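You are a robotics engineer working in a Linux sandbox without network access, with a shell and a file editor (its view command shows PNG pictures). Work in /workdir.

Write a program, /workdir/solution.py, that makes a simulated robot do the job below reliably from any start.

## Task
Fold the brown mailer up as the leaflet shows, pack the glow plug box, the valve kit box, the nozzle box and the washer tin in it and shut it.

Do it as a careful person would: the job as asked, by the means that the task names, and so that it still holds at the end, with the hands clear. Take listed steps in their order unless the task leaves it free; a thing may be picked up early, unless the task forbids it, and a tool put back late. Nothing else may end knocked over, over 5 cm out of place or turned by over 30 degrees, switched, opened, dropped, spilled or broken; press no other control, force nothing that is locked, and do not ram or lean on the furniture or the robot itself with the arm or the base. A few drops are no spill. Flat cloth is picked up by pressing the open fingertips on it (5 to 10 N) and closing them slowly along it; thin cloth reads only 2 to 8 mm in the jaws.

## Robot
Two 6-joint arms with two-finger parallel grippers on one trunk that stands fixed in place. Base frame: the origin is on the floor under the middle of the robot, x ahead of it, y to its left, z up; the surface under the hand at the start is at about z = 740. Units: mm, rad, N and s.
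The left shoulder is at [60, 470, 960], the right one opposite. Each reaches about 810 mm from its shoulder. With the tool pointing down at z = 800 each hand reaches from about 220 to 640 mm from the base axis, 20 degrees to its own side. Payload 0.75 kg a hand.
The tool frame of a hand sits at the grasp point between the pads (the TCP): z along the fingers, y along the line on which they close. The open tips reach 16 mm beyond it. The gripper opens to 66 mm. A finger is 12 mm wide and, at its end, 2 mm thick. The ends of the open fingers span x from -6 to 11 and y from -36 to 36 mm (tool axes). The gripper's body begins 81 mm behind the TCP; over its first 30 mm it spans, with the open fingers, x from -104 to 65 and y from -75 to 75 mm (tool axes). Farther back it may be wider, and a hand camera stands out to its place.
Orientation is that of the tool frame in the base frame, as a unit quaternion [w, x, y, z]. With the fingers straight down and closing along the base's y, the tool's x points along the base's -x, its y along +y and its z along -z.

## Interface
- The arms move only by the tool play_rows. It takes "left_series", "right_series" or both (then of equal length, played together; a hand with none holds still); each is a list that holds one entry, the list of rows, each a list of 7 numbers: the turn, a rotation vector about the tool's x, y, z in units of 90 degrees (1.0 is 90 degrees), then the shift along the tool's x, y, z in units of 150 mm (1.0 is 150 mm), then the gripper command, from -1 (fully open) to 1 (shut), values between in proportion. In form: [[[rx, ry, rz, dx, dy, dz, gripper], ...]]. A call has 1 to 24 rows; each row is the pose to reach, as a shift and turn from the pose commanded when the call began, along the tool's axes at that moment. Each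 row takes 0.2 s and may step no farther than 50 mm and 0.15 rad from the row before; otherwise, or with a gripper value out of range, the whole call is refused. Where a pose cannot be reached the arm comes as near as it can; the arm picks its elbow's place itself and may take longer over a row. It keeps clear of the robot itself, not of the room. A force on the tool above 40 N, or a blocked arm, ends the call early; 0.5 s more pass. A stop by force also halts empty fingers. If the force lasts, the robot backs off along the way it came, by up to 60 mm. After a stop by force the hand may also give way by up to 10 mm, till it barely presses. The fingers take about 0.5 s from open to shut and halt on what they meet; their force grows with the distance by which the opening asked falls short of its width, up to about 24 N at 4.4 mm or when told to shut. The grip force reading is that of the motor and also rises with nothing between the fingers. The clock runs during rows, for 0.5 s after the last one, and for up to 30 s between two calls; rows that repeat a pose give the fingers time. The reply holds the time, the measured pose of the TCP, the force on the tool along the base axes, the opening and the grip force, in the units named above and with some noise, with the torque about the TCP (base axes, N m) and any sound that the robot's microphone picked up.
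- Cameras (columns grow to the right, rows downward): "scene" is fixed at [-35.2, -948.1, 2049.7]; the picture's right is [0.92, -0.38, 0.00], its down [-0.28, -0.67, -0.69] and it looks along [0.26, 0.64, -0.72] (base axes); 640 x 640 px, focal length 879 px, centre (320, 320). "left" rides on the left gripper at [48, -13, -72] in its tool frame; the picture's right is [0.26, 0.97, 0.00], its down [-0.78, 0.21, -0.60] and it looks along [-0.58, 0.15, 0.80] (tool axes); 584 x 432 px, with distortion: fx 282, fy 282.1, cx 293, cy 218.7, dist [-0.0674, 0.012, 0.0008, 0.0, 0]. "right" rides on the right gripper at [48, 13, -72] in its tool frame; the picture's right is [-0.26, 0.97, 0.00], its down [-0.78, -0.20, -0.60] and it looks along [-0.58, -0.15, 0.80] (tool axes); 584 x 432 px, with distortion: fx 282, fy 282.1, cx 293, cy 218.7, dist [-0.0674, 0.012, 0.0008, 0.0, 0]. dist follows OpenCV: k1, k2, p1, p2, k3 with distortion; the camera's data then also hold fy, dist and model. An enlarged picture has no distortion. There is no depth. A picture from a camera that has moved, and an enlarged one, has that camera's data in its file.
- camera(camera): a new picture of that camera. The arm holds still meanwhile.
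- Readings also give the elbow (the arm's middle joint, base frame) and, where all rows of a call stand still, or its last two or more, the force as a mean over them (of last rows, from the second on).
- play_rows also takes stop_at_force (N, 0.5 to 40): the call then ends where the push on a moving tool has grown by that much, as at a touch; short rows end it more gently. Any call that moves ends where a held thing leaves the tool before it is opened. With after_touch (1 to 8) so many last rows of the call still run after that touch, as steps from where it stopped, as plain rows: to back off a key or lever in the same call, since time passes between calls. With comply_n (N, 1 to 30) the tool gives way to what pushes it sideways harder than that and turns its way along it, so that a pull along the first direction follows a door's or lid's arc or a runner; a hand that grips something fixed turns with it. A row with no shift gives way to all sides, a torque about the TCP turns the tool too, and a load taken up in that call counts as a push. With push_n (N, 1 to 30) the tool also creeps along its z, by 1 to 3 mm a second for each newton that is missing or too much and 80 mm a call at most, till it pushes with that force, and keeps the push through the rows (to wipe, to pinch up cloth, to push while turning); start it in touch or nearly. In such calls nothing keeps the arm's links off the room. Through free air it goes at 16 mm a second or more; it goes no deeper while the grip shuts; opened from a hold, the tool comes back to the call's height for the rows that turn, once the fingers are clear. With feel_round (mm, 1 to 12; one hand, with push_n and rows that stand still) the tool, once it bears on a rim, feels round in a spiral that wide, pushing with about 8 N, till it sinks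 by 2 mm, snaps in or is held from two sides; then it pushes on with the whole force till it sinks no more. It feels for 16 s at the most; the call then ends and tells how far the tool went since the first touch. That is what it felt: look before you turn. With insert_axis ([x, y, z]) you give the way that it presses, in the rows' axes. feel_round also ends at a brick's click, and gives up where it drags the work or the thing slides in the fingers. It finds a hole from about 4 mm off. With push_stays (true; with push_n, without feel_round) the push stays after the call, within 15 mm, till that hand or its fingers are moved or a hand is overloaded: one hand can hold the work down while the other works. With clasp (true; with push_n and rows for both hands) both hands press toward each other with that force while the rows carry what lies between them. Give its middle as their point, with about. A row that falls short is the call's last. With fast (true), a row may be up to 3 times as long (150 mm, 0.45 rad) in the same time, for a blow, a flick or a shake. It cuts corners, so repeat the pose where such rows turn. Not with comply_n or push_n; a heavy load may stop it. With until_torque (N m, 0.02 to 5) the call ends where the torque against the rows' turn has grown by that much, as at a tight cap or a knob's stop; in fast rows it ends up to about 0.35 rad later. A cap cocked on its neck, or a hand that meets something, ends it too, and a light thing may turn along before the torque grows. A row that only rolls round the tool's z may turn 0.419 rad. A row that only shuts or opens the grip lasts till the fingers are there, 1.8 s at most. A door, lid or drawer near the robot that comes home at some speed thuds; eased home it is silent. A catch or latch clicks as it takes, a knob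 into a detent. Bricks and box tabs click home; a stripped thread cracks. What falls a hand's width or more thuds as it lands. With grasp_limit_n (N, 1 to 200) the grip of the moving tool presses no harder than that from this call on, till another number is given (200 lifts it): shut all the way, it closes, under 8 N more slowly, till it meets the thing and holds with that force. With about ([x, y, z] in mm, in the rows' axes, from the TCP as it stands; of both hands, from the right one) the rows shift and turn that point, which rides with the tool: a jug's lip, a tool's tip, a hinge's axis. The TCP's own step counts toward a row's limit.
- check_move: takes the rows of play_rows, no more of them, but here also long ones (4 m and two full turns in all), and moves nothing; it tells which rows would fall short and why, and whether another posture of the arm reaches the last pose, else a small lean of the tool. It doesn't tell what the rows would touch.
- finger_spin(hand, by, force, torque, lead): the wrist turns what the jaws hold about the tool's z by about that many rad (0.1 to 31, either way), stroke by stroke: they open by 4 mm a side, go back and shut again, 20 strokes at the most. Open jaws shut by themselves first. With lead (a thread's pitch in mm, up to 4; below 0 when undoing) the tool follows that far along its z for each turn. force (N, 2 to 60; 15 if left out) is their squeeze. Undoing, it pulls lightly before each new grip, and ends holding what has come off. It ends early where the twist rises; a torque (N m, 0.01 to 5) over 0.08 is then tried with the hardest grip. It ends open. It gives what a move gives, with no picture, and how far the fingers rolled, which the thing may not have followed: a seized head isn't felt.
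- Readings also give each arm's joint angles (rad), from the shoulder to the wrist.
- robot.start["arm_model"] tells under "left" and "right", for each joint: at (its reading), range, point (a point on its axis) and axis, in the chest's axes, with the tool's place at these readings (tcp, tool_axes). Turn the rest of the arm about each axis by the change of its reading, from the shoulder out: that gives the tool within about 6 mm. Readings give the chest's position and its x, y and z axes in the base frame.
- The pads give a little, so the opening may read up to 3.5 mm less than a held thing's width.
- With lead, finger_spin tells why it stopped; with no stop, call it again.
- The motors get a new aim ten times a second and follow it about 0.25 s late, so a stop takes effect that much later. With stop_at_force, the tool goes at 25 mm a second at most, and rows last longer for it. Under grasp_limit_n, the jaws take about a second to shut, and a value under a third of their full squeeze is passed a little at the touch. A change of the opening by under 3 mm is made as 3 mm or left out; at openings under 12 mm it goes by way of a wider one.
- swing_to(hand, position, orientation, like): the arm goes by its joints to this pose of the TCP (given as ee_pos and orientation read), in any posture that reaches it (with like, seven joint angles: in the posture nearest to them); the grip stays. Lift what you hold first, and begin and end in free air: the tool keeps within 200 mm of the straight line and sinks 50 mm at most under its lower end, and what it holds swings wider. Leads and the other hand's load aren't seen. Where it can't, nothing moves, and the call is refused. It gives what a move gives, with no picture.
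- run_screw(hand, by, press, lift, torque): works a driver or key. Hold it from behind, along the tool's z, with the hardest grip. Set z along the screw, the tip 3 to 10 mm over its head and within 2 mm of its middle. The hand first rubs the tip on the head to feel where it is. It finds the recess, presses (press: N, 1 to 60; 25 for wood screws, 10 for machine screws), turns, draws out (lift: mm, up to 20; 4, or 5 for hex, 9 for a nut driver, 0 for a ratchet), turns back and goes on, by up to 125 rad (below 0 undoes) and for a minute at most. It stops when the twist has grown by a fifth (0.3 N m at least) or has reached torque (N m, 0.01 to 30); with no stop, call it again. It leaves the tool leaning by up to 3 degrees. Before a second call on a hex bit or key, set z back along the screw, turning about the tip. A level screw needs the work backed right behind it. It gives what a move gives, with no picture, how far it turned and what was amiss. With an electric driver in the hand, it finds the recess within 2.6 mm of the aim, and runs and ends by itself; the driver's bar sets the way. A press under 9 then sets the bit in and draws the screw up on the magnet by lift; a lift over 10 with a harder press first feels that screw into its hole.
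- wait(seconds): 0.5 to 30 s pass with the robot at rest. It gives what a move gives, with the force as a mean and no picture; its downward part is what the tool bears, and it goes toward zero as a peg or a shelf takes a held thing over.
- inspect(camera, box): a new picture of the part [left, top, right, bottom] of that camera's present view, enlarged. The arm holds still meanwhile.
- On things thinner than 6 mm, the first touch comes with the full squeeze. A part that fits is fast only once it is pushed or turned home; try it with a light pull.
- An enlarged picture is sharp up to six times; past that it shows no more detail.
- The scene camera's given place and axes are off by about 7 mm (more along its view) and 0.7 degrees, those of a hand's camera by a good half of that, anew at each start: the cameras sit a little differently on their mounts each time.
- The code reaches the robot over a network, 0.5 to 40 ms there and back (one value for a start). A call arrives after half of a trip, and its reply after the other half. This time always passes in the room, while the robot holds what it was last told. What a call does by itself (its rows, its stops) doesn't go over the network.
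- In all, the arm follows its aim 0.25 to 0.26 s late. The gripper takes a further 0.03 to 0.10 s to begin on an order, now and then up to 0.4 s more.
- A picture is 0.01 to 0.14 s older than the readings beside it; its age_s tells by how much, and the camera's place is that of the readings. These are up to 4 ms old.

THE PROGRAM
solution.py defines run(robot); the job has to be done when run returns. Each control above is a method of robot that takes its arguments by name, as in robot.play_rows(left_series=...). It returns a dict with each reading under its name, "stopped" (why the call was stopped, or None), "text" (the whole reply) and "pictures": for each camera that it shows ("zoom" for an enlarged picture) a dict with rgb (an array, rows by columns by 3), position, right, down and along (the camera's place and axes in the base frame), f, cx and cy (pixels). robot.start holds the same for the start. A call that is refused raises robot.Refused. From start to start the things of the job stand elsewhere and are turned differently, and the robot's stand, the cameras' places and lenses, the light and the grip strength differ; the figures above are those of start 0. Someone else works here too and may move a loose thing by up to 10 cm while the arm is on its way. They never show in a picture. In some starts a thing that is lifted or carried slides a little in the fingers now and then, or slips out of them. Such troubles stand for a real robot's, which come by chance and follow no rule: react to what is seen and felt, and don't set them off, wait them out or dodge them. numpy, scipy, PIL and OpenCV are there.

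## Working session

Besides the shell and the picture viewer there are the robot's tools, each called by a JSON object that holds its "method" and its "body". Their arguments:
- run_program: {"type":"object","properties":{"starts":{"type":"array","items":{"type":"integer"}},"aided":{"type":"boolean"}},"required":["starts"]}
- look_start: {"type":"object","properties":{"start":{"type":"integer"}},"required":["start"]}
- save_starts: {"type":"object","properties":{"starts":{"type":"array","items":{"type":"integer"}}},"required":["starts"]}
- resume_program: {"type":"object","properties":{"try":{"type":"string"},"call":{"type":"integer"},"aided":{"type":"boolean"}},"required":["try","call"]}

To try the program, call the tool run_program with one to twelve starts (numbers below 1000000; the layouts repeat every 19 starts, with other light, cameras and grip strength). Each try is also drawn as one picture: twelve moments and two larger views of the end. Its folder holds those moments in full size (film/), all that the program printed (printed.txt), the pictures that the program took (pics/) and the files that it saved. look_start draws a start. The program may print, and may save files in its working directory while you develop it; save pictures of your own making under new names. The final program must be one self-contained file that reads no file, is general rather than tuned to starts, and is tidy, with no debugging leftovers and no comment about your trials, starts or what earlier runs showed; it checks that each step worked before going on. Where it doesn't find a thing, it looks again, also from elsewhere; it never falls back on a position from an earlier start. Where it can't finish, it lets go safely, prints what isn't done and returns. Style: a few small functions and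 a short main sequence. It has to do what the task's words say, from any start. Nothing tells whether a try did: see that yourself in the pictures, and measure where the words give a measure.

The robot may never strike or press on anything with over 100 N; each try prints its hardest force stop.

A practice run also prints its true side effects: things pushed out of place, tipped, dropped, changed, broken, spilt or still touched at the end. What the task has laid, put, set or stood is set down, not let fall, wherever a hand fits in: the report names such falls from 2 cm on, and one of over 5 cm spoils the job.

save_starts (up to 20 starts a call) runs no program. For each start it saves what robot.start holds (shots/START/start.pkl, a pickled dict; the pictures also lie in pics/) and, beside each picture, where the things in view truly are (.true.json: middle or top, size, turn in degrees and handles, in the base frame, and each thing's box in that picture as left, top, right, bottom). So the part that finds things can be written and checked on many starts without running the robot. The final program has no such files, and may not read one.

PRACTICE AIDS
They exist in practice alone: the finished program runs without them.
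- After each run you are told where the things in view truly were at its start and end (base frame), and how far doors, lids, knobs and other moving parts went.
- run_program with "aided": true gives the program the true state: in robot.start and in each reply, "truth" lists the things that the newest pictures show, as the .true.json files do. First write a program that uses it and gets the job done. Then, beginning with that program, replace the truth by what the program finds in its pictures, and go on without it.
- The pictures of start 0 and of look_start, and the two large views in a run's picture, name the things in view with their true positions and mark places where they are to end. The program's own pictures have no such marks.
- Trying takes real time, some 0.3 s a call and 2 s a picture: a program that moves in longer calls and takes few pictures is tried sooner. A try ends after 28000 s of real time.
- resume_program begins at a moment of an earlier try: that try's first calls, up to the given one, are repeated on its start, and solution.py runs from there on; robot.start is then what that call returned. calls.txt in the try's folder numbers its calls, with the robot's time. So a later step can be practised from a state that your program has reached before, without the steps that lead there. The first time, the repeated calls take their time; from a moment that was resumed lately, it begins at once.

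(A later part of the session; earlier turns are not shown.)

```bash
cd /workdir/dev; wc -l *.py *.sh; cat base.py
```

```text
   24 a2.py
   27 a3.py
   24 a4.py
   29 a5.py
   27 a6.py
  186 base.py
   85 dbg.py
   36 e1.py
   20 e10.py
   21 e11.py
   39 e12.py
   29 e2.py
   20 e3.py
   20 e4.py
   17 e5.py
   24 e6.py
   27 e7.py
   25 e8.py
   31 e9.py
   56 fake.py
  176 fold.py
   83 job.py
   26 kin0.py
   88 lib0.py
    7 m1.py
   20 m2.py
   11 m3.py
   15 maps.py
   17 mont.py
   18 off.py
  228 see.py
    9 t1.py
   19 t2.py
   18 t3.py
   30 t4.py
    6 t5.py
   30 t6.py
   12 t7.py
   67 vis0.py
    2 l2.sh
    2 lg.sh
    6 mk.sh
 1657 total
import cv2
import numpy as np
from scipy.ndimage import map_coordinates
from scipy.optimize import least_squares
from scipy.spatial.transform import Rotation

TABLE = 740.0
TIP = np.array([3.0, 0.0, 15.5])
UP = np.array([0.0, 0.0, 1.0])
FINGER = np.array([[x, y, z] for z, xs, ys in ((0, (-6, 6), (0, 2.5)), (-70, (-28, 28), (0, 26))) for x in xs for y in ys], float)
DOWN = np.diag([-1.0, 1.0, -1.0])
GIVE = np.array([10.0, 3.35, 3.0, 15.0, 12.0, 70.0]) * 1e-3


class Failed(Exception):
    """A step that could not be done."""


def vec(*a):
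    return np.array(a, float)


def turn(v):
    return Rotation.from_rotvec(v).as_matrix()


def rotvec(R):
    return Rotation.from_matrix(R).as_rotvec()


def Rz(deg):
    c, s = np.cos(np.radians(deg)), np.sin(np.radians(deg))
    return np.array([[c, -s, 0], [s, c, 0], [0, 0, 1]])


def Rx(deg):
    return Rz(deg)[[2, 0, 1]][:, [2, 0, 1]]


def Ry(deg):
    return Rz(deg)[[1, 2, 0]][:, [1, 2, 0]]


def cross(a, b):
    return a[..., [1, 2, 0]] * b[..., [2, 0, 1]] - a[..., [2, 0, 1]] * b[..., [1, 2, 0]]


class Arm:
    """One arm. Poses are those of the point between the fingertips, corrected by the joints' zero errors."""

    def __init__(self, name, start):
        model, six = start["arm_model"][name], [0, 1, 3, 4, 5, 6]
        chest = vec(*start["chest position"])
        self.name, self.side = name, 1 if name == "left" else -1
        self.q0, self.limits = np.array(model["at"])[six], np.array(model["range"])[six]
        self.points, axes = np.array(model["point"])[six] + chest, np.array(model["axis"], float)[six]
        self.axes = axes / np.linalg.norm(axes, axis=1)[:, None]
        self.R0 = Rotation.from_matrix(np.array(model["tool_axes"]).T).as_matrix()
        self.p0 = np.array(model["tcp"]) + chest + self.R0 @ TIP
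        self.zero, self.lean, self.load = np.zeros(6), np.zeros(6), np.zeros(3)
        tip, _, _, (_, shoulder, elbow, _, wrist, _) = self.chain(np.zeros(6))
        upper = elbow - shoulder
        self.wrist, self.links = tip - wrist, (np.linalg.norm(upper), np.linalg.norm(wrist - elbow), np.arctan2(upper[0], upper[2]))
        self.read(start)
        self.resync()
        view = View(start["pictures"][name])
        self.mount = self.lens = (self.R0.T @ (view.p - self.p0), self.R0.T @ view.R)

    def read(self, reply):
        R = Rotation.from_quat(np.roll(reply[self.name + "_orientation"], -1)).as_matrix()
        self.reply, self.tcp, self.opening = reply, (vec(*reply[self.name + "_ee_pos"]), R), reply[self.name + "_opening"]
        self.raw = self.solve(self.tcp[0] + R @ TIP, R, np.delete(reply[self.name + "_joint angles"], 2))[0]

    def resync(self):
        self.cmd, self.aim, self.load, self.gap = self.tcp, self.q, np.zeros(3), self.opening

    @property
    def q(self):
        return self.raw + self.zero

    @property
    def pose(self):
        return self.chain(self.q)[:2]

    def chain(self, q):
        """Tip position, tool axes, joint axes and joint points."""
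        R, t, axes, points = np.eye(3), np.zeros(3), [], []
        for E, axis, point in zip(turn(self.axes * (q - self.q0)[:, None]), self.axes, self.points):
            axes.append(R @ axis)
            points.append(R @ point + t)
            t, R = t + R @ (point - E @ point), R @ E
        return R @ self.p0 + t, R @ self.R0, np.array(axes), np.array(points)

    def eye(self, q):
        """Place and axes of the hand's camera."""
        p, R = self.chain(q)[:2]
        return p + R @ self.lens[0], R @ self.lens[1]

    def solve(self, p, R, q=None):
        """Joint angles for a pose, with the wrist bent as in q, and the least room (rad) that they leave."""
        w, (upper, fore, crook) = p - R @ self.wrist - self.points[1], self.links
        bend = (w @ w - upper ** 2 - fore ** 2) / (2 * upper * fore)
        bearing, elbow = np.arctan2(w[1], w[0]), np.arccos(np.clip(bend, -1, 1))
        rise = np.arctan2(np.hypot(w[0], w[1]), w[2]) - np.arctan2(fore * np.sin(elbow), upper + fore * np.cos(elbow))
        M = Ry(-np.degrees(rise + elbow)) @ Rz(-np.degrees(bearing)) @ R
        both = [vec(-self.side * bearing, rise - crook, elbow + crook, -self.side * np.arctan2(s * M[1, 2], s * M[0, 2]),
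                    s * np.arccos(np.clip(M[2, 2], -1, 1)), -self.side * np.arctan2(s * M[2, 1], -s * M[2, 0])) for s in (1, -1)]
        q = both[int(q is not None and q[4] < 0)]
        return q, min((q - self.limits[:, 0]).min(), (self.limits[:, 1] - q).min(), elbow - 0.2 + min(0, 1 - bend))

    def order(self, q, load):
        """The TCP pose to command so that the sagging, sticking joints end at q and press with load."""
        p, R, axes, points = self.chain(q)
        weight = lambda at, kg: -9.81e-3 * kg * cross(axes, at - points)[:, 2]
        torque = (weight((points[1] + points[2]) / 2, 0.8) * vec(0, 1, 0, 0, 0, 0)
                  + weight((points[2] + points[4]) / 2, 0.75) * vec(0, 1, 1, 0, 0, 0)
                  + weight(p - R @ vec(13, 0, 130), 0.9) - cross(axes, p - points) @ load / 1000)
        sag = GIVE * torque + vec(0, -0.0037, 0, 0, -0.001, 0)
        friction = vec(4.6, 3 + 1.25 * abs(torque[1]), 7.6, 2, 2, 5) * 1e-3
        p, R = self.chain(q - self.zero - sag + friction * self.lean)[:2]
        return p - R @ TIP, R


class Rig:
    """Both arms and the calls that move them."""

    def __init__(self, robot):
        self.robot, self.heard = robot, ""
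        self.left, self.right = self.arms = [Arm(name, robot.start) for name in ("left", "right")]

    def take(self, reply):
        for arm in self.arms:
            arm.read(reply)
        self.heard += reply["text"]
        return reply

    def trace(self, arm, ways, step, q=None):
        """Joint angles, opening and load for each row along waypoints (position, axes, opening, load)."""
        q = arm.aim if q is None else q
        (p, R), gap, load, rows = arm.chain(q)[:2], arm.gap, arm.load, []
        for way in ways:
            p1, R1, gap1, load1 = [b if a is None else a for a, b in zip((*way, None, None, None), (p, R, gap, load))]
            d = rotvec(R.T @ R1)
            n = int(max(1, np.ceil(np.linalg.norm(p1 - p) / step), np.ceil(np.linalg.norm(d) / min(0.11, step / 90))))
            for f in np.arange(1, n + 1) / n:
                before, (q, room) = q, arm.solve(p + (p1 - p) * f, R @ turn(d * f), q)
                if room < 0.03 or np.abs(q - before).max() > 0.8:
                    raise Failed(f"the {arm.name} hand cannot reach {np.round(p1)}")
                rows.append((q, gap + (gap1 - gap) * f, load + (load1 - load) * f))
            p, R, gap, load = p1, R1, gap1, load1
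        return rows

    def play(self, plans, **options):
        """Runs rows of joint angles for one or both arms."""
        n = max(map(len, plans.values()))
        for first in range(0, n, 24):
            series = {}
            for arm, rows in plans.items():
                (p0, R0), out = arm.cmd, []
                for k in range(first, min(n, first + 24)):
                    q, arm.gap, arm.load = rows[min(k, len(rows) - 1)]
                    arm.lean, arm.aim = np.clip(arm.lean + (q - arm.aim) / 0.002, -1, 1), q
                    p, R = arm.cmd = arm.order(q, arm.load)
                    grip = np.clip(1 - arm.gap / 33, -1, 1)
                    out.append(np.r_[rotvec(R0.T @ R) / (np.pi / 2), R0.T @ (p - p0) / 150, grip].tolist())
                series[arm.name + "_series"] = [out]
            reply = self.take(self.robot.play_rows(**series, **options))
            if reply["stopped"] or "out of reach" in reply["text"]:
                for arm in plans:
                    arm.resync()
                return False
        return True

    def move(self, arm, *ways, step=30, rest=0, **options):
        rows = self.trace(arm, ways, step)
        return self.play({arm: rows + rows[-1:] * rest}, **options)

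    def swing(self, arm, p, R, like=None):
        """Goes by the joints to a pose in free air."""
        q, room = arm.solve(p, R, like)
        if room < 0.03:
            raise Failed(f"the {arm.name} hand cannot reach {np.round(p)}")
        arm.lean, arm.aim, arm.load = np.sign(q - arm.q), q, np.zeros(3)
        p, R = arm.cmd = arm.order(q, arm.load)
        self.take(self.robot.swing_to(hand=arm.name, position=p.tolist(), like=np.insert(q, 2, 0).tolist(),
                                      orientation=np.roll(Rotation.from_matrix(R).as_quat(), 1).tolist()))
```

```bash
cd /workdir/dev; cat fold.py; cat m3.py; cat mk.sh
```

```text
def block(near, far, step=7):
    """Points filling a tapered block given by two rectangles (z, x from, x to, y from, y to)."""
    points = []
    for f in np.linspace(0, 1, int(abs(far[0] - near[0]) / step) + 2):
        z, x0, x1, y0, y1 = vec(*near) * (1 - f) + vec(*far) * f
        xs, ys = (np.linspace(a, b, int((b - a) / step) + 2) for a, b in ((x0, x1), (y0, y1)))
        points += [(x, y, z) for x in xs for y in ys if f in (0, 1) or x in (x0, x1) or y in (y0, y1)]
    return np.array(points)


JAW = np.vstack([block((0, -5, 5, 0, 2.4), (-62, -28, 20, 5, 27)), block((-68, -30, 25, 5, 27), (-88, -22, 17, 5, 27), 12)])
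BODY = np.vstack([block((z0, *span), (z1, *span), 14) for z0, z1, *span in (
    (-88, -115, -22, 17, -75, 75), (-87, -108, 30, 61, -25, 25), (-113, -235, -40, 15, -28, 28), (-112, -153, -115, -50, -24, 24))])


def depth_in(mailer, P, skip=()):
    """The distance of the nearest of the points from the mailer's panels, those in skip aside."""
    least = np.inf
    for name, R, t in zip(NAMES, *mailer.frames()):
        if name not in skip and (abs(R[2, 2]) < 0.99 or (R @ PANELS[name][1] + t)[2] > TABLE + 12):
            outline, L = PANELS[name][3], (P - t) @ R
            side = np.roll(outline, -1, 0) - outline
            out = side[:, ::-1] * (1, -1) / np.linalg.norm(side, axis=1)[:, None]
            beyond = (L[:, :2] @ out.T - (outline * out).sum(1)).max(1).clip(0)
            least = min(least, np.hypot(beyond, L[:, 2] - 1.5).min() - 1.5)
    return least


class Crease:
    """Coordinates at a crease: x points the way the panel lies when flat, y along the crease, z to the inside."""

    def __init__(self, mailer, name):
        parent, at, way, outline = PANELS[name]
        R, t = (a[NAMES.index(parent)] for a in mailer.frames())
        self.p, self.R = R @ at + t, R @ np.c_[way, cross(UP, way), UP]
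        self.angle, self.width = mailer.angles[name], ((outline - at[:2]) @ way[:2]).max()

    def point(self, x, y, z=0.0, angle=0.0):
        return self.p + self.R @ Ry(-angle) @ vec(x, y, z)

    def axes(self, roll, lean, flip):
        """Tool axes with the jaws across the crease, rolled about it and leaning along it."""
        return self.R @ Ry(-roll) @ Rx(lean) @ Rz(90 * flip) @ DOWN


def look(job, doubts, arm=None, spread=(8, 8, 3, 0.01, 0.01, 0.03), reaches=(24, 16, 10, 6, 4, 3, 2)):
    view = job.picture(arm or job.arm)
    m, quality = fit(view, job.mailer, doubts, reaches, spread)
    log('look', round(quality, 2), view.matched[1].sum(), job.mailer.R.T @ (m.p - job.mailer.p), round(m.bearing - job.mailer.bearing, 1), {k: round(m.angles[k]) for k in doubts})
    overlay(view, m, '%03d' % job.robot.n)
    job.mailer = m


def strain(arm, ways, like):
    """How near the waypoints bring the arm to the limits of its joints."""
    cost, q = 0.2 * (like[4] < 0), like
    for p, R, *_ in ways:
        before, (q, room) = q, arm.solve(p, R, q)
        if room < 0.08 or abs(q[4]) < 0.2 or before is not like and np.abs(q - before).max() > 1.3:
            return np.inf
        cost = max(cost, 1 - room / 0.5, 1 - abs(q[4]) / 0.7)
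    return cost


def crowding(ways, mailers, touched, berth=4):
    """How near the hand comes to the table, the robot's stand and the panels that it is not meant to touch."""
    clear = np.inf
    for (p, R, gap, *_), mailer in zip(ways, mailers):
        body = p + BODY @ R.T
        jaws = np.vstack([p + (JAW + vec(0, gap / 2, 0)) * (1, s, 1) @ R.T for s in (1, -1)])
        clear = min(clear, (body[:, 2].min() - TABLE - 6) / 20, np.maximum(body[:, 0] - 195, body[:, 2] - 835).min() / 20,
                    depth_in(mailer, body) / 15, depth_in(mailer, jaws, touched) / berth,
                    (jaws[:, 2].min() - TABLE) / berth if berth > 4 else 1)
    return 3 * max(0, 1 - clear) ** 2


def choose(arm, build, options, touched=()):
    """The option that suits the arm best, with the joint angles it begins at. Each option begins with its own cost."""
    best = (8, None, None)
    for own, *option in sorted(options):
        if own >= best[0]:
            break
        ways, mailers = build(*option)
        cost, bend = min((own + strain(arm, ways, np.full(6, bend)), bend) for bend in (1, -1))
        if cost < best[0] and (cost := cost + crowding(ways, mailers, touched)) < best[0]:
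            best = (cost, option, arm.solve(*ways[0][:2], np.full(6, bend))[0])
    log('choose', round(best[0], 2), best[1])
    if best[1] is None:
        raise Failed(f"the {arm.name} hand has no way to get there")
    return best[1:]


def stroke(width, start, back, most, goal):
    """Rows of (crease angle, roll, opening) for one finger raising a panel while the other stays back behind the crease."""
    anchor, rows, grip = vec(-back, 0, 1.5), [], max(0, width * np.sin(np.radians(start)) - 1)
    for angle in np.r_[np.arange(start, goal, 4.0), goal]:
        edge, outward = Ry(-angle) @ vec(width, 0, -1.5) - anchor, Ry(-angle) @ -UP
        rolling = np.degrees(np.arctan2(edge[2], edge[0]) - np.arcsin(min(1, (grip - 0.5) / np.linalg.norm(edge))))
        roll = min(most, max(rolling, angle - max(start, 84), most * (angle - start) / max(115 - start, 25) - 2))
        across, up = Ry(-roll)[:, 0], Ry(-roll)[:, 2]
        gap = max(edge @ across - 0.09 * edge @ up, (1.5 - anchor @ outward) / (across @ outward) if angle - roll > 80 else 0)
        jammed = rolling > most and angle - roll < 33
        short = angle - roll > 88 and roll == most and np.linalg.norm(anchor + gap * across) < 17
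        if rows and (jammed or short or edge @ across < 7 or gap < 14):
            break
        rows.append((angle, roll, gap))
    return rows


def lever(job, name, spots, goal, leans=range(-40, 41, 10), press=24, hold=0, flips=(1, -1), touched=()):
    """One stroke that bends a panel toward the goal angle."""
    arm, start = job.arm, job.mailer.angles[name]

    def pose(roll, gap, press=0, up=0, squeeze=0):
        anchor = c.point(-back, spot, 1.5 + up + 5 * abs(np.sin(np.radians(lean))))
        return anchor + c.R @ Ry(-roll) @ vec(gap / 2, 0, 0), c.axes(roll, lean, flip), gap - squeeze, -press * c.R[:, 2]

    def build(*option):
        nonlocal spot, lean, flip, most
        spot, lean, flip, most = option
        rows = stroke(c.width, start, back, most, goal)
        rows = [rows[k] for k in np.linspace(0, len(rows) - 1, 4).astype(int)]
        return ([pose(0, 66, 0, 70)] + [pose(*row[1:]) for row in rows],
                [job.mailer] + [job.mailer.bent({name: row[0]}) for row in rows])

    c = Crease(job.mailer, name)
    back, spot, lean, flip, most = min(c.width + 8, 63.5 - (c.width + start / 12) * np.cos(np.radians(start)) - start / 30), 0, 0, 0, 0
    options = [(abs(l) / 60 + k / 10 + abs(m - (50 if start < 40 else 38)) / 15, s, l, f, m)
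               for k, s in enumerate(spots) for l in leans for f in flips for m in (50, 44, 38, 32)]
    (spot, lean, flip, most), like = choose(arm, build, options, [name, name + ' earL', name + ' earR', *touched])
    rows, top = stroke(c.width, start, back, most, goal), c.width * np.sin(np.radians(start))
    go(job, arm, arm.solve(*pose(-2, 66, 0, top + 30)[:2], like)[0])
    look(job, {})
    c = Crease(job.mailer, name)
    level = 0
    job.move(arm, pose(1, 66, 0, 6))
    if start < 5:
        heights = []
        for roll, end in ((-7, 1), (2, -1)):
            job.move(arm, pose(roll, 66, 0, 6 - roll / 2), pose(roll, 66, 0, max(0, -roll - 2.6) * 1.15), pose(roll, 66, 9, max(0, -roll - 2.6) * 1.15), step=4, rest=1)
            p, R = arm.pose
            heights.append((p + R[:, 1] * np.sign(R[:, 1] @ c.R[:, 0]) * end * 33 - c.p) @ c.R[:, 2]); dbg(job, 'feel')
        level = np.degrees((heights[0] - heights[1]) / 64) + 0.7
        log('heights', np.array(heights), level)
    job.move(arm, pose(level + 1, 66), pose(level, 66, press), step=4, rest=1); dbg(job, 'down')
    job.move(arm, pose(level, rows[0][2], press, 0, 5), step=2, rest=2, grasp_limit_n=PARTS[1] if start < 40 else 14); dbg(job, 'shut')
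    for part in np.array_split(rows, min(len(rows), PARTS[0])):
        job.move(arm, *[pose(roll, gap, press, 0, 4 if angle - roll < 45 else 2) for angle, roll, gap in part], step=8); log(part[-1], arm.opening, arm.reply[arm.name+'_finger_force'])
    if hold: job.take(job.robot.wait(seconds=hold))
    roll = rows[-1][1]
    job.move(arm, pose(roll, rows[-1][2], 12), pose(roll / 2, 66, 12), pose(0, 66, 6), pose(0, 66), step=12, grasp_limit_n=200)
    job.move(arm, pose(0, 66, 0, c.width + 10))


def go(job, arm, q):
    """Takes the hand to joint angles above the work, by the lowest clear way."""
    def path(a, b, step):
        n = int(np.abs(b - a) @ vec(18, 18, 13, 8, 8, 8) / step) + 1
        return [a + (b - a) * k / n for k in range(1, n + 1)]

    def crowded(lift):
        raised = [arm.aim - lift, q - lift]
        ways = [(*arm.chain(a)[:2], arm.gap) for a in path(arm.aim, raised[0], 2) + path(*raised, 2.5) + path(raised[1], q, 2)[:-1]]
        return crowding(ways, [job.mailer] * len(ways), (), 25) + lift[1]

    lift = min((vec(0, a, -a * b, 0, 0, 0) for a, b in ((0, 0), (0.12, 0), (0.25, 0), (0.4, 0), (0.3, 0.5), (0.55, 0.5))), key=crowded)
    rows = lambda a, b: [(x, arm.gap, np.zeros(3)) for x in path(a, b, 1)]
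    if np.abs(q - arm.aim).sum() < 1.2:
        job.play({arm: rows(arm.aim, arm.aim - lift) + rows(arm.aim - lift, q - lift) + rows(q - lift, q) + rows(q, q)})
        return
    if lift.any():
        job.play({arm: rows(arm.aim, arm.aim - lift)})
    job.swing(arm, *arm.chain(q - lift)[:2], q)
    job.play({arm: rows(arm.aim, q) + rows(q, q)})
def run(robot):
    job = begin(robot); PARTS[:] = 4, 10; DEBUG[:] = ['shut!']
    for spot, flip, lean in ((90, 1, 0), (-89, -1, 0), (90, 1, -8)):
        if job.mailer.angles['back'] < 10: lever(job, 'back', [spot], 165, leans=[lean], flips=[flip], touched=['wingL', 'wingR', 'lid']); cam(job); truth(job)
    PARTS[:] = 2, 8; DEBUG[:] = []
    if not robot.start.get('truth') and 'fake' in str(type(robot)).lower(): job.mailer.angles['back'] = 25
    mark(job, 'b1')
    for k in range(4):
        if 5 < job.mailer.angles['back'] < 86:
            lever(job, 'back', [91, -91], 168, hold=3); cam(job); truth(job)
    zoom(job, job.mailer.at(0, 0, 40), 450); mark(job, 'three')
#!/bin/bash
# mk.sh main.py [run mark]
cd /workdir/dev; cat base.py see.py job.py $(ls fold.py pack.py 2>/dev/null) dbg.py $1 > /workdir/solution.py
if [ -n "$2" ]; then d=$(ls -d /workdir/runs/$2* | head -1); python3 -c "
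import json; s=json.load(open('$d/mark_$3.json')); open('/workdir/solution.py','a').write('\nSTATE = %r\n'%s); print('$(basename $d)', s['n'])"; fi
python3 -m py_compile /workdir/solution.py; rm -rf /workdir/__pycache__
```

```bash
cd /workdir/dev; cat see.py job.py
```

```text
def panels():
    """The blank's panels: parent, a point on the crease, the way from the crease to the far edge, and the outline."""
    def both(half):
        return half + [(x, -y) for x, y in half[::-1]]

    found = {"base": (None, (0, 0), (1, 0), both([(-54, 93), (54, 93)])),
             "front": ("base", (-54, 0), (-1, 0), both([(-112, 11), (-112, 91), (-54, 91)])),
             "back": ("base", (54, 0), (1, 0), both([(54, 91), (112, 91)])),
             "lid": ("back", (112, 0), (1, 0), both([(112, 83), (217, 83)])),
             "flap": ("lid", (217, 0), (1, 0), both([(217, 78), (250, 78), (263, 73), (268.5, 60)]))}
    ear = [(57, 90), (57, 141.5), (94, 141.5), (108, 116), (109.5, 90)]
    for s, side in ((1, "L"), (-1, "R")):
        for name, parent, x, y, outline in (
                ("front ear", "front", -83, 90, [(-x, y) for x, y in ear]), ("back ear", "back", 83, 90, ear),
                ("wing", "lid", 175, 82, [(113, 82), (121, 101), (132, 113), (145, 124), (158, 132), (193, 132), (209.5, 82)]),
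                ("outer", "base", 0, 93, [(-55.5, 93), (-55.5, 151), (55.5, 151), (55.5, 93)]),
                ("top", "outer" + side, 0, 151, [(-55.5, 151), (-52, 158), (52, 158), (55.5, 151)]),
                ("inner", "top" + side, 0, 158, [(-51.5, 158), (-49, 216.5), (49, 216.5), (51.5, 158)])):
            found[name + side] = (parent, (x, s * y), (0, s), [(x, s * y) for x, y in outline])
    return {name: (parent, vec(*at, 1.5), vec(*way, 0), cv2.convexHull(np.array(outline, "f4"))[:, 0].astype(float))
            for name, (parent, at, way, outline) in found.items()}


def rims(step=4):
    """Points along every panel's outline, with the outward direction and the panel's number."""
    rows = []
    for k, (_, _, _, outline) in enumerate(PANELS.values()):
        for a, b in zip(outline, np.roll(outline, -1, 0)):
            length = np.linalg.norm(b - a)
            t, n = (b - a) / length, max(1, int((length - 3) / step))
            rows += [(*(a + t * (1.5 + f * (length - 3))), 1.5, t[1], -t[0], 0, k) for f in (np.arange(n) + 0.5) / n]
    rows = np.array(rows)
    x, y = np.abs(rows[:, :2]).T
    rows = rows[~((rows[:, 0] < -111) & (y < 13) | (y > 216) & (x > 15) & (x < 41))]
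    return rows[:, :3], rows[:, 3:6], rows[:, 6].astype(int)


PANELS = panels()
NAMES = list(PANELS)
RIM, RIM_OUT, RIM_PANEL = rims()


class Mailer:
    """The place and axes of the mailer's base and the angle of each crease."""

    def __init__(self, p, R, angles=None):
        self.p, self.R, self.angles = p, R, dict(angles or dict.fromkeys(NAMES, 0.0))

    @property
    def bearing(self):
        return np.degrees(np.arctan2(self.R[1, 0], self.R[0, 0]))

    def at(self, x, y, z=0.0):
        return self.p + self.R @ vec(x, y, z)

    def bent(self, angles):
        return Mailer(self.p, self.R, {**self.angles, **angles})

    def frames(self):
        """For each panel the turn and shift that take it from the flat blank into the room."""
        found = {"base": (self.R, self.at(0, 0))}
        folds = turn([cross(way, UP) * np.radians(self.angles[name]) for name, (_, _, way, _) in PANELS.items()])
        for E, (name, (parent, crease, _, _)) in zip(folds[1:], list(PANELS.items())[1:]):
            R, t = found[parent]
            found[name] = (R @ E, t + R @ (crease - E @ crease))
        return np.array([f[0] for f in found.values()]), np.array([f[1] for f in found.values()])

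    def rim(self, eye):
        """The outline points on the faces turned to the eye, their outward directions and the faces' normals."""
        R, t = (a[RIM_PANEL] for a in self.frames())
        P, normal = np.einsum("nij,nj->ni", R, RIM) + t, R[:, :, 2]
        normal = normal * np.sign(((eye - P) * normal).sum(1))[:, None]
        return P + 1.5 * normal, np.einsum("nij,nj->ni", R, RIM_OUT), normal

    def meets(self, eye, P):
        """How far along the lines of sight through P the first panel lies (1 is at P)."""
        first = np.full(len(P), np.inf)
        for R, t, (_, _, _, outline) in zip(*self.frames(), PANELS.values()):
            e, d = (eye - t) @ R, (P - eye) @ R
            f = (1.5 + 1.5 * np.sign(e[2]) - e[2]) / (d[:, 2] + 1e-9)
            hit, side = (e + f[:, None] * d)[:, None, :2] - outline, np.roll(outline, -1, 0) - outline
            inside = (side[:, 0] * hit[..., 1] - side[:, 1] * hit[..., 0] > 0).all(1) & (f > 0)
            first = np.where(inside, np.minimum(first, f), first)
        return first


class View:
    """A picture and the place it was taken from."""

    def __init__(self, picture, pose=None):
        self.picture = picture
        axes = Rotation.from_matrix(np.c_[picture["right"], picture["down"], picture["along"]]).as_matrix()
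        self.p, self.R = pose or (vec(*picture["position"]), axes)
        self.rgb = cv2.GaussianBlur(picture["rgb"].astype("f4"), (0, 0), 0.7) + 8
        self.red = np.clip(np.log(self.rgb[..., 0] / self.rgb[..., 1]), -0.2, 0.25)
        glare = np.clip((self.rgb[..., 0] - 245) / 12, 0, 1) * np.clip((255 - self.rgb[..., 2]) / 25, 0, 1)
        self.red = np.where(glare > 0, np.maximum(self.red, 0.2 * glare), self.red).astype("f4")
        self.free = np.ones(self.red.shape, "f4")

    def project(self, P, pose=None):
        p, R = pose or (self.p, self.R)
        c, C = self.picture, (P - p) @ R
        x, y = C[..., 0] / np.maximum(C[..., 2], 1), C[..., 1] / np.maximum(C[..., 2], 1)
        k1, k2, p1, p2, k3 = c.get("dist", np.zeros(5))
        r = np.minimum(x * x + y * y, 3)
        f = 1 + r * (k1 + r * (k2 + r * k3))
        x, y = x * f + 2 * p1 * x * y + p2 * (r + 2 * x * x), y * f + p1 * (r + 2 * y * y) + 2 * p2 * x * y
        return np.stack([c["cx"] + c["f"] * x - 0.5, c["cy"] + c.get("fy", c["f"]) * y - 0.5], -1)

    def hide_fingers(self, p, R, opening):
        for s in (1, -1):
            corners = p + (FINGER * vec(1, s, 1) + vec(0, s * opening / 2, 0)) @ R.T
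            hull = cv2.convexHull(self.project(corners).clip(-3000, 3000).astype("i4"))
            cv2.fillConvexPoly(self.free, hull, 0)
        self.free = cv2.erode(self.free, np.ones((17, 17)))

    def chart(self, middle, half, cell, z=TABLE):
        """The pixels that show a square of the level plane z; rows run along x and columns along y."""
        g = np.arange(-half, half, cell)
        return self.project(np.stack(np.broadcast_arrays(middle[0] + g[:, None], middle[1] + g, z), -1))


def sample(image, uv):
    uv = np.asarray(uv, "f4").reshape(len(uv), -1, 2)
    return cv2.remap(image, uv[..., 0], uv[..., 1], cv2.INTER_LINEAR)


def visible(view, mailer):
    """Which outline points can be seen, and which of them stand against something else than card."""
    P, out, normal = mailer.rim(view.p)
    ray = (P - view.p) / np.linalg.norm(P - view.p, axis=1)[:, None]
    slant = -(ray * normal).sum(1)
    seen = (sample(view.free, view.project(P))[:, 0] > 0.99) & (mailer.meets(view.p, P) > 0.985) & (slant > 0.15)
    behind = mailer.meets(view.p, P + out * (4 / np.maximum(slant, 0.4))[:, None])
    return seen & (behind > 1.04), np.isinf(behind)


def edges(view, mailer, reach):
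    """Searches across the outline for the picture's edge: its pixels, their normals and how clear it is."""
    seen, clear = visible(view, mailer)
    index = np.flatnonzero(seen & (clear | (reach <= 4)))
    P, out, normal = (a[index] for a in mailer.rim(view.p))
    if len(index) < 5:
        return index, P[:, :2], P[:, :2], np.zeros(len(index))
    uv = view.project(P)
    t = view.project(P + cross(out, normal)) - uv
    n = t[:, ::-1] * (1, -1) / np.linalg.norm(t, axis=1)[:, None]
    n *= np.sign((n * (view.project(P + out) - uv)).sum(1))[:, None]
    s = np.arange(-reach - 3.5, reach + 3.6, 0.5)
    line = uv[:, None] + s[:, None] * n[:, None]
    rgb, red, free, s = sample(view.rgb, line), sample(view.red, line), sample(view.free, line), s[7:-7]
    a, b = rgb[:, 5:-9], rgb[:, 9:-5]
    step = np.linalg.norm(a - b, axis=2) / (np.linalg.norm(rgb[:, 2:-12] + rgb[:, 12:-2], axis=2) + 100) * 2
    gate = np.where(clear[index, None], np.clip((red[:, :-14] - red[:, 14:]) / 0.2, 0, 1), 0.6)
    score = step * gate * free[:, :-14] * free[:, 14:] * (1 - 0.3 * (s / reach) ** 2)
    i, k = np.arange(len(index)), score.argmax(1).clip(1, len(s) - 2)
    bend = np.minimum(step[i, k - 1] - 2 * step[i, k] + step[i, k + 1], -1e-6)
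    shift = s[k] + np.clip(0.25 * (step[i, k - 1] - step[i, k + 1]) / bend, -0.3, 0.3)
    return index, uv + shift[:, None] * n, n, np.clip(score[i, k] / 0.06 - 0.6, 0, 1)


def settle(misses, x, weight, noise):
    """A robust Gauss-Newton step on parameters of unit spread; gives them and the misses that remain."""
    e = misses(x)
    J = np.stack([(misses(x + d) - e) / 1e-3 for d in np.eye(len(x)) * 1e-3], 1)
    for _ in range(4):
        w = weight / (1 + (e / noise) ** 2) ** 2 / (2 * noise) ** 2
        d = -np.linalg.solve(J.T @ (J * w[:, None]) + np.eye(len(x)), J.T @ (w * e) + x)
        x, e = x + d, e + J @ d
    return x, e


def fit(view, first, doubts, reaches, spread=(20, 20, 1.5, 0.005, 0.005, 0.1)):
    """Moves the mailer and the creases named in doubts (degrees) till the outline lies on the picture's edges."""
    spread = np.r_[spread, list(doubts.values())]
    x = np.zeros(len(spread))

    def model(x):
        x = x * spread
        angles = {**first.angles, **{name: first.angles[name] + d for name, d in zip(doubts, x[6:])}}
        return Mailer(first.p + x[:3], turn(x[3:6]) @ first.R, angles)

    for reach in reaches:
        index, uv, n, weight = edges(view, model(x), reach)
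        x, e = settle(lambda x: ((view.project(model(x).rim(view.p)[0][index]) - uv) * n).sum(1), x, weight, max(reach / 4, 0.6))
    view.matched = (index, (weight > 0.3) & (np.abs(e) < 1.5))
    return model(x), view.matched[1].sum() / max(len(index), 60)


def fit_lens(arm, pictures):
    """Finds how the camera truly sits on the hand from the outline of the open fingers."""
    view, spread = View({**pictures[0], "rgb": np.max([p["rgb"] for p in pictures], 0)}), np.repeat([3.5, 0.005], 3)
    lines = (((-5, 0, 0), (10, 0, 0), 0.15, 0.85), ((5, 2.4, 0), (0.21, 0.4, -1), 2, 30), ((-5, 0, 0), (-0.35, 0.09, -1), 2, 30))
    P, along = np.array([[(vec(*p) + vec(0, arm.opening / 2, 0) + k * vec(*d)) * (1, s, 1), vec(*d) * (1, s, 1)]
                         for s in (1, -1) for p, d, a, b in lines for k in np.linspace(a, b, 9)]).transpose(1, 0, 2)
    x, lens = np.zeros(6), lambda x: (arm.mount[0] + x[:3] * spread[:3], turn(x[3:] * spread[3:]) @ arm.mount[1])
    for reach in (40, 25, 15, 8, 4, 3, 2):
        uv = view.project(P, lens(x))
        n = (view.project(P + along / 10, lens(x)) - uv)[:, ::-1] * (1, -1)
        n *= (np.sign((n * (uv - uv.reshape(2, -1, 2).mean(1).repeat(27, 0))).sum(1)) / np.linalg.norm(n, axis=1))[:, None]
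        s = np.arange(-reach - 1, reach + 1.1, 0.25)
        light = sample(view.rgb.max(2), uv[:, None] + s[:, None] * n[:, None])
        rise = light[:, 8:] - light[:, :-8]
        uv = uv + s[4:-4][rise.argmax(1), None] * n
        x, e = settle(lambda x: ((view.project(P, lens(x)) - uv) * n).sum(1), x, rise.max(1) > 15, max(reach / 4, 0.4))
    if (np.abs(e) < 1).mean() < 0.7:
        raise Failed(f"the {arm.name} fingers were not found in the picture")
    arm.lens = lens(x)


def search(view, mailer, middle, half, turns):
    """Where the mailer's flat parts match the red-to-green steps of the table's plane best."""
    uv = view.chart(middle, half + 300, 4, TABLE + 3)
    chart, known = sample(view.red, uv), sample(view.free, uv)
    chart = cv2.GaussianBlur((np.where(np.abs(chart) > 0.249, 0.1, chart) * known).astype("f4"), (0, 0), 1.2)
    level, sky, best = Mailer(np.zeros(3), np.eye(3), mailer.angles), vec(0, 0, 1e5), (-np.inf,)
    P, out, _ = level.rim(sky)
    lone = np.isinf(level.meets(sky, P + 7 * out)) & (P[:, 2] < 6)
    for angle in turns:
        pattern = np.zeros((151, 151), "f4")
        for sign in (1, -1):
            np.add.at(pattern, tuple(np.round(((P - sign * 7 * out)[lone] @ Rz(angle).T)[:, :2] / 4 + 75).astype(int).T), sign)
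        match = cv2.matchTemplate(chart, pattern, cv2.TM_CCORR)
        i, j = np.unravel_index(match.argmax(), match.shape)
        best = max(best, (match[i, j], middle[0] - half + 4 * i, middle[1] - half + 4 * j, angle))
    return Mailer(vec(*best[1:3], TABLE), Rz(best[3]), mailer.angles)


def hand(lean=0.0, toward=0.0, spin=0.0):
    """Tool axes: the body leans toward a bearing and, unleaned, the camera's side faces the bearing spin."""
    return turn(Rz(toward) @ vec(0, np.radians(lean), 0)) @ Rz(spin + 180) @ DOWN


class Job(Rig):
    """The robot with what it knows of the mailer."""

    def __init__(self, robot):
        super().__init__(robot)
        self.mailer, self.arm = None, self.left

    def picture(self, arm):
        view = View(self.robot.camera(camera=arm.name)["pictures"][arm.name])
        R = view.R @ arm.mount[1].T
        arm.raw = arm.solve(view.p - R @ arm.mount[0], R, arm.raw)[0]
        view.p, view.R = arm.eye(arm.q)
        view.hide_fingers(*arm.pose, arm.opening)
        return view

    def station(self, arm, target, R, distance):
        """The tip's place from which the camera has the target a little above the middle of its picture."""
        return target - R @ (arm.mount[0] + distance * arm.mount[1] @ vec(0, -0.17, 0.985))

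    def reaches(self, arm, p, R):
        return arm.solve(p, R)[1] > 0.1


def find_mailer(job):
    for arm in job.arms:
        job.swing(arm, vec(300, arm.side * 440, 1020), hand(0, 0, 180))
    for _ in range(3):
        view = View(job.robot.camera(camera="scene")["pictures"]["scene"])
        rough = search(view, Mailer(None, None), (420, 100), 400, np.arange(-180, 180, 4.0))
        mailer, quality = fit(view, rough, {}, (8, 5, 3, 2), (30, 30, 0.1, 0.012, 0.012, 0.1))
        if quality > 0.45:
            job.mailer = Mailer(mailer.p, Rz(mailer.bearing))
            return
    raise Failed("the flat mailer was not found")


def solve_zeros(arm, sights, first):
    """Fits the joints' zero errors and the mailer's place to the sights."""
    def model(x):
        return Mailer(first.p + vec(*x[6:8], 0) * 50, Rz(x[8] * 10) @ first.R)

    def misses(x):
        mailer, out = model(x), [x]
        for raw, p, R in sights:
            p1, R1 = arm.eye(raw + x[:6] * 0.05)
            out += [(p1 + R1 @ p - mailer.at(50, 0)) / 0.8, rotvec(R1 @ R @ mailer.R.T) / 0.004]
        return np.concatenate(out)

    x = least_squares(misses, np.zeros(9), loss="soft_l1", f_scale=2).x
    arm.zero = x[:6] * 0.05
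    return model(x), np.abs(misses(x)[9:]).max()


def calibrate(job, arm):
    """Learns the arm's errors from pictures of the flat blank taken in several postures."""
    sights, pictures = [], []
    for lean, toward, spin in ((20, 180, 0), (0, 0, 180), (35, 90, 270), (0, 0, 90), (40, 0, 180), (0, 0, 270),
                               (35, 270, 90), (25, 0, 90), (20, 90, 180)):
        R = job.mailer.R @ hand(lean, toward, spin)
        p = job.station(arm, job.mailer.at(50, 0), R, 290)
        if p[2] < TABLE + 110 or not job.reaches(arm, p, R):
            continue
        job.swing(arm, p, R)
        view = job.picture(arm)
        pictures.append(view.picture)
        rough = search(view, job.mailer, job.mailer.p, 140, job.mailer.bearing + np.arange(-12, 13, 1.5))
        for reaches in ((24, 16, 10, 6, 4, 3, 2), (40, 30, 24, 16, 10, 6, 4, 3, 2)):
            seen, quality = fit(view, rough, {}, reaches, (20, 20, 15, 0.06, 0.06, 0.06))
            if quality > 0.7:
                sights.append((arm.raw, view.R.T @ (seen.at(50, 0) - view.p), view.R.T @ seen.R))
                if len(sights) > 2:
                    fit_lens(arm, pictures)
                job.mailer, worst = solve_zeros(arm, sights, job.mailer)
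                log('cal', lean, toward, spin, round(quality, 2), job.mailer.p, round(job.mailer.bearing, 1), round(worst, 1), arm.zero*1000, arm.lens[0]-arm.mount[0])
                break
    arm.aim = arm.q
```

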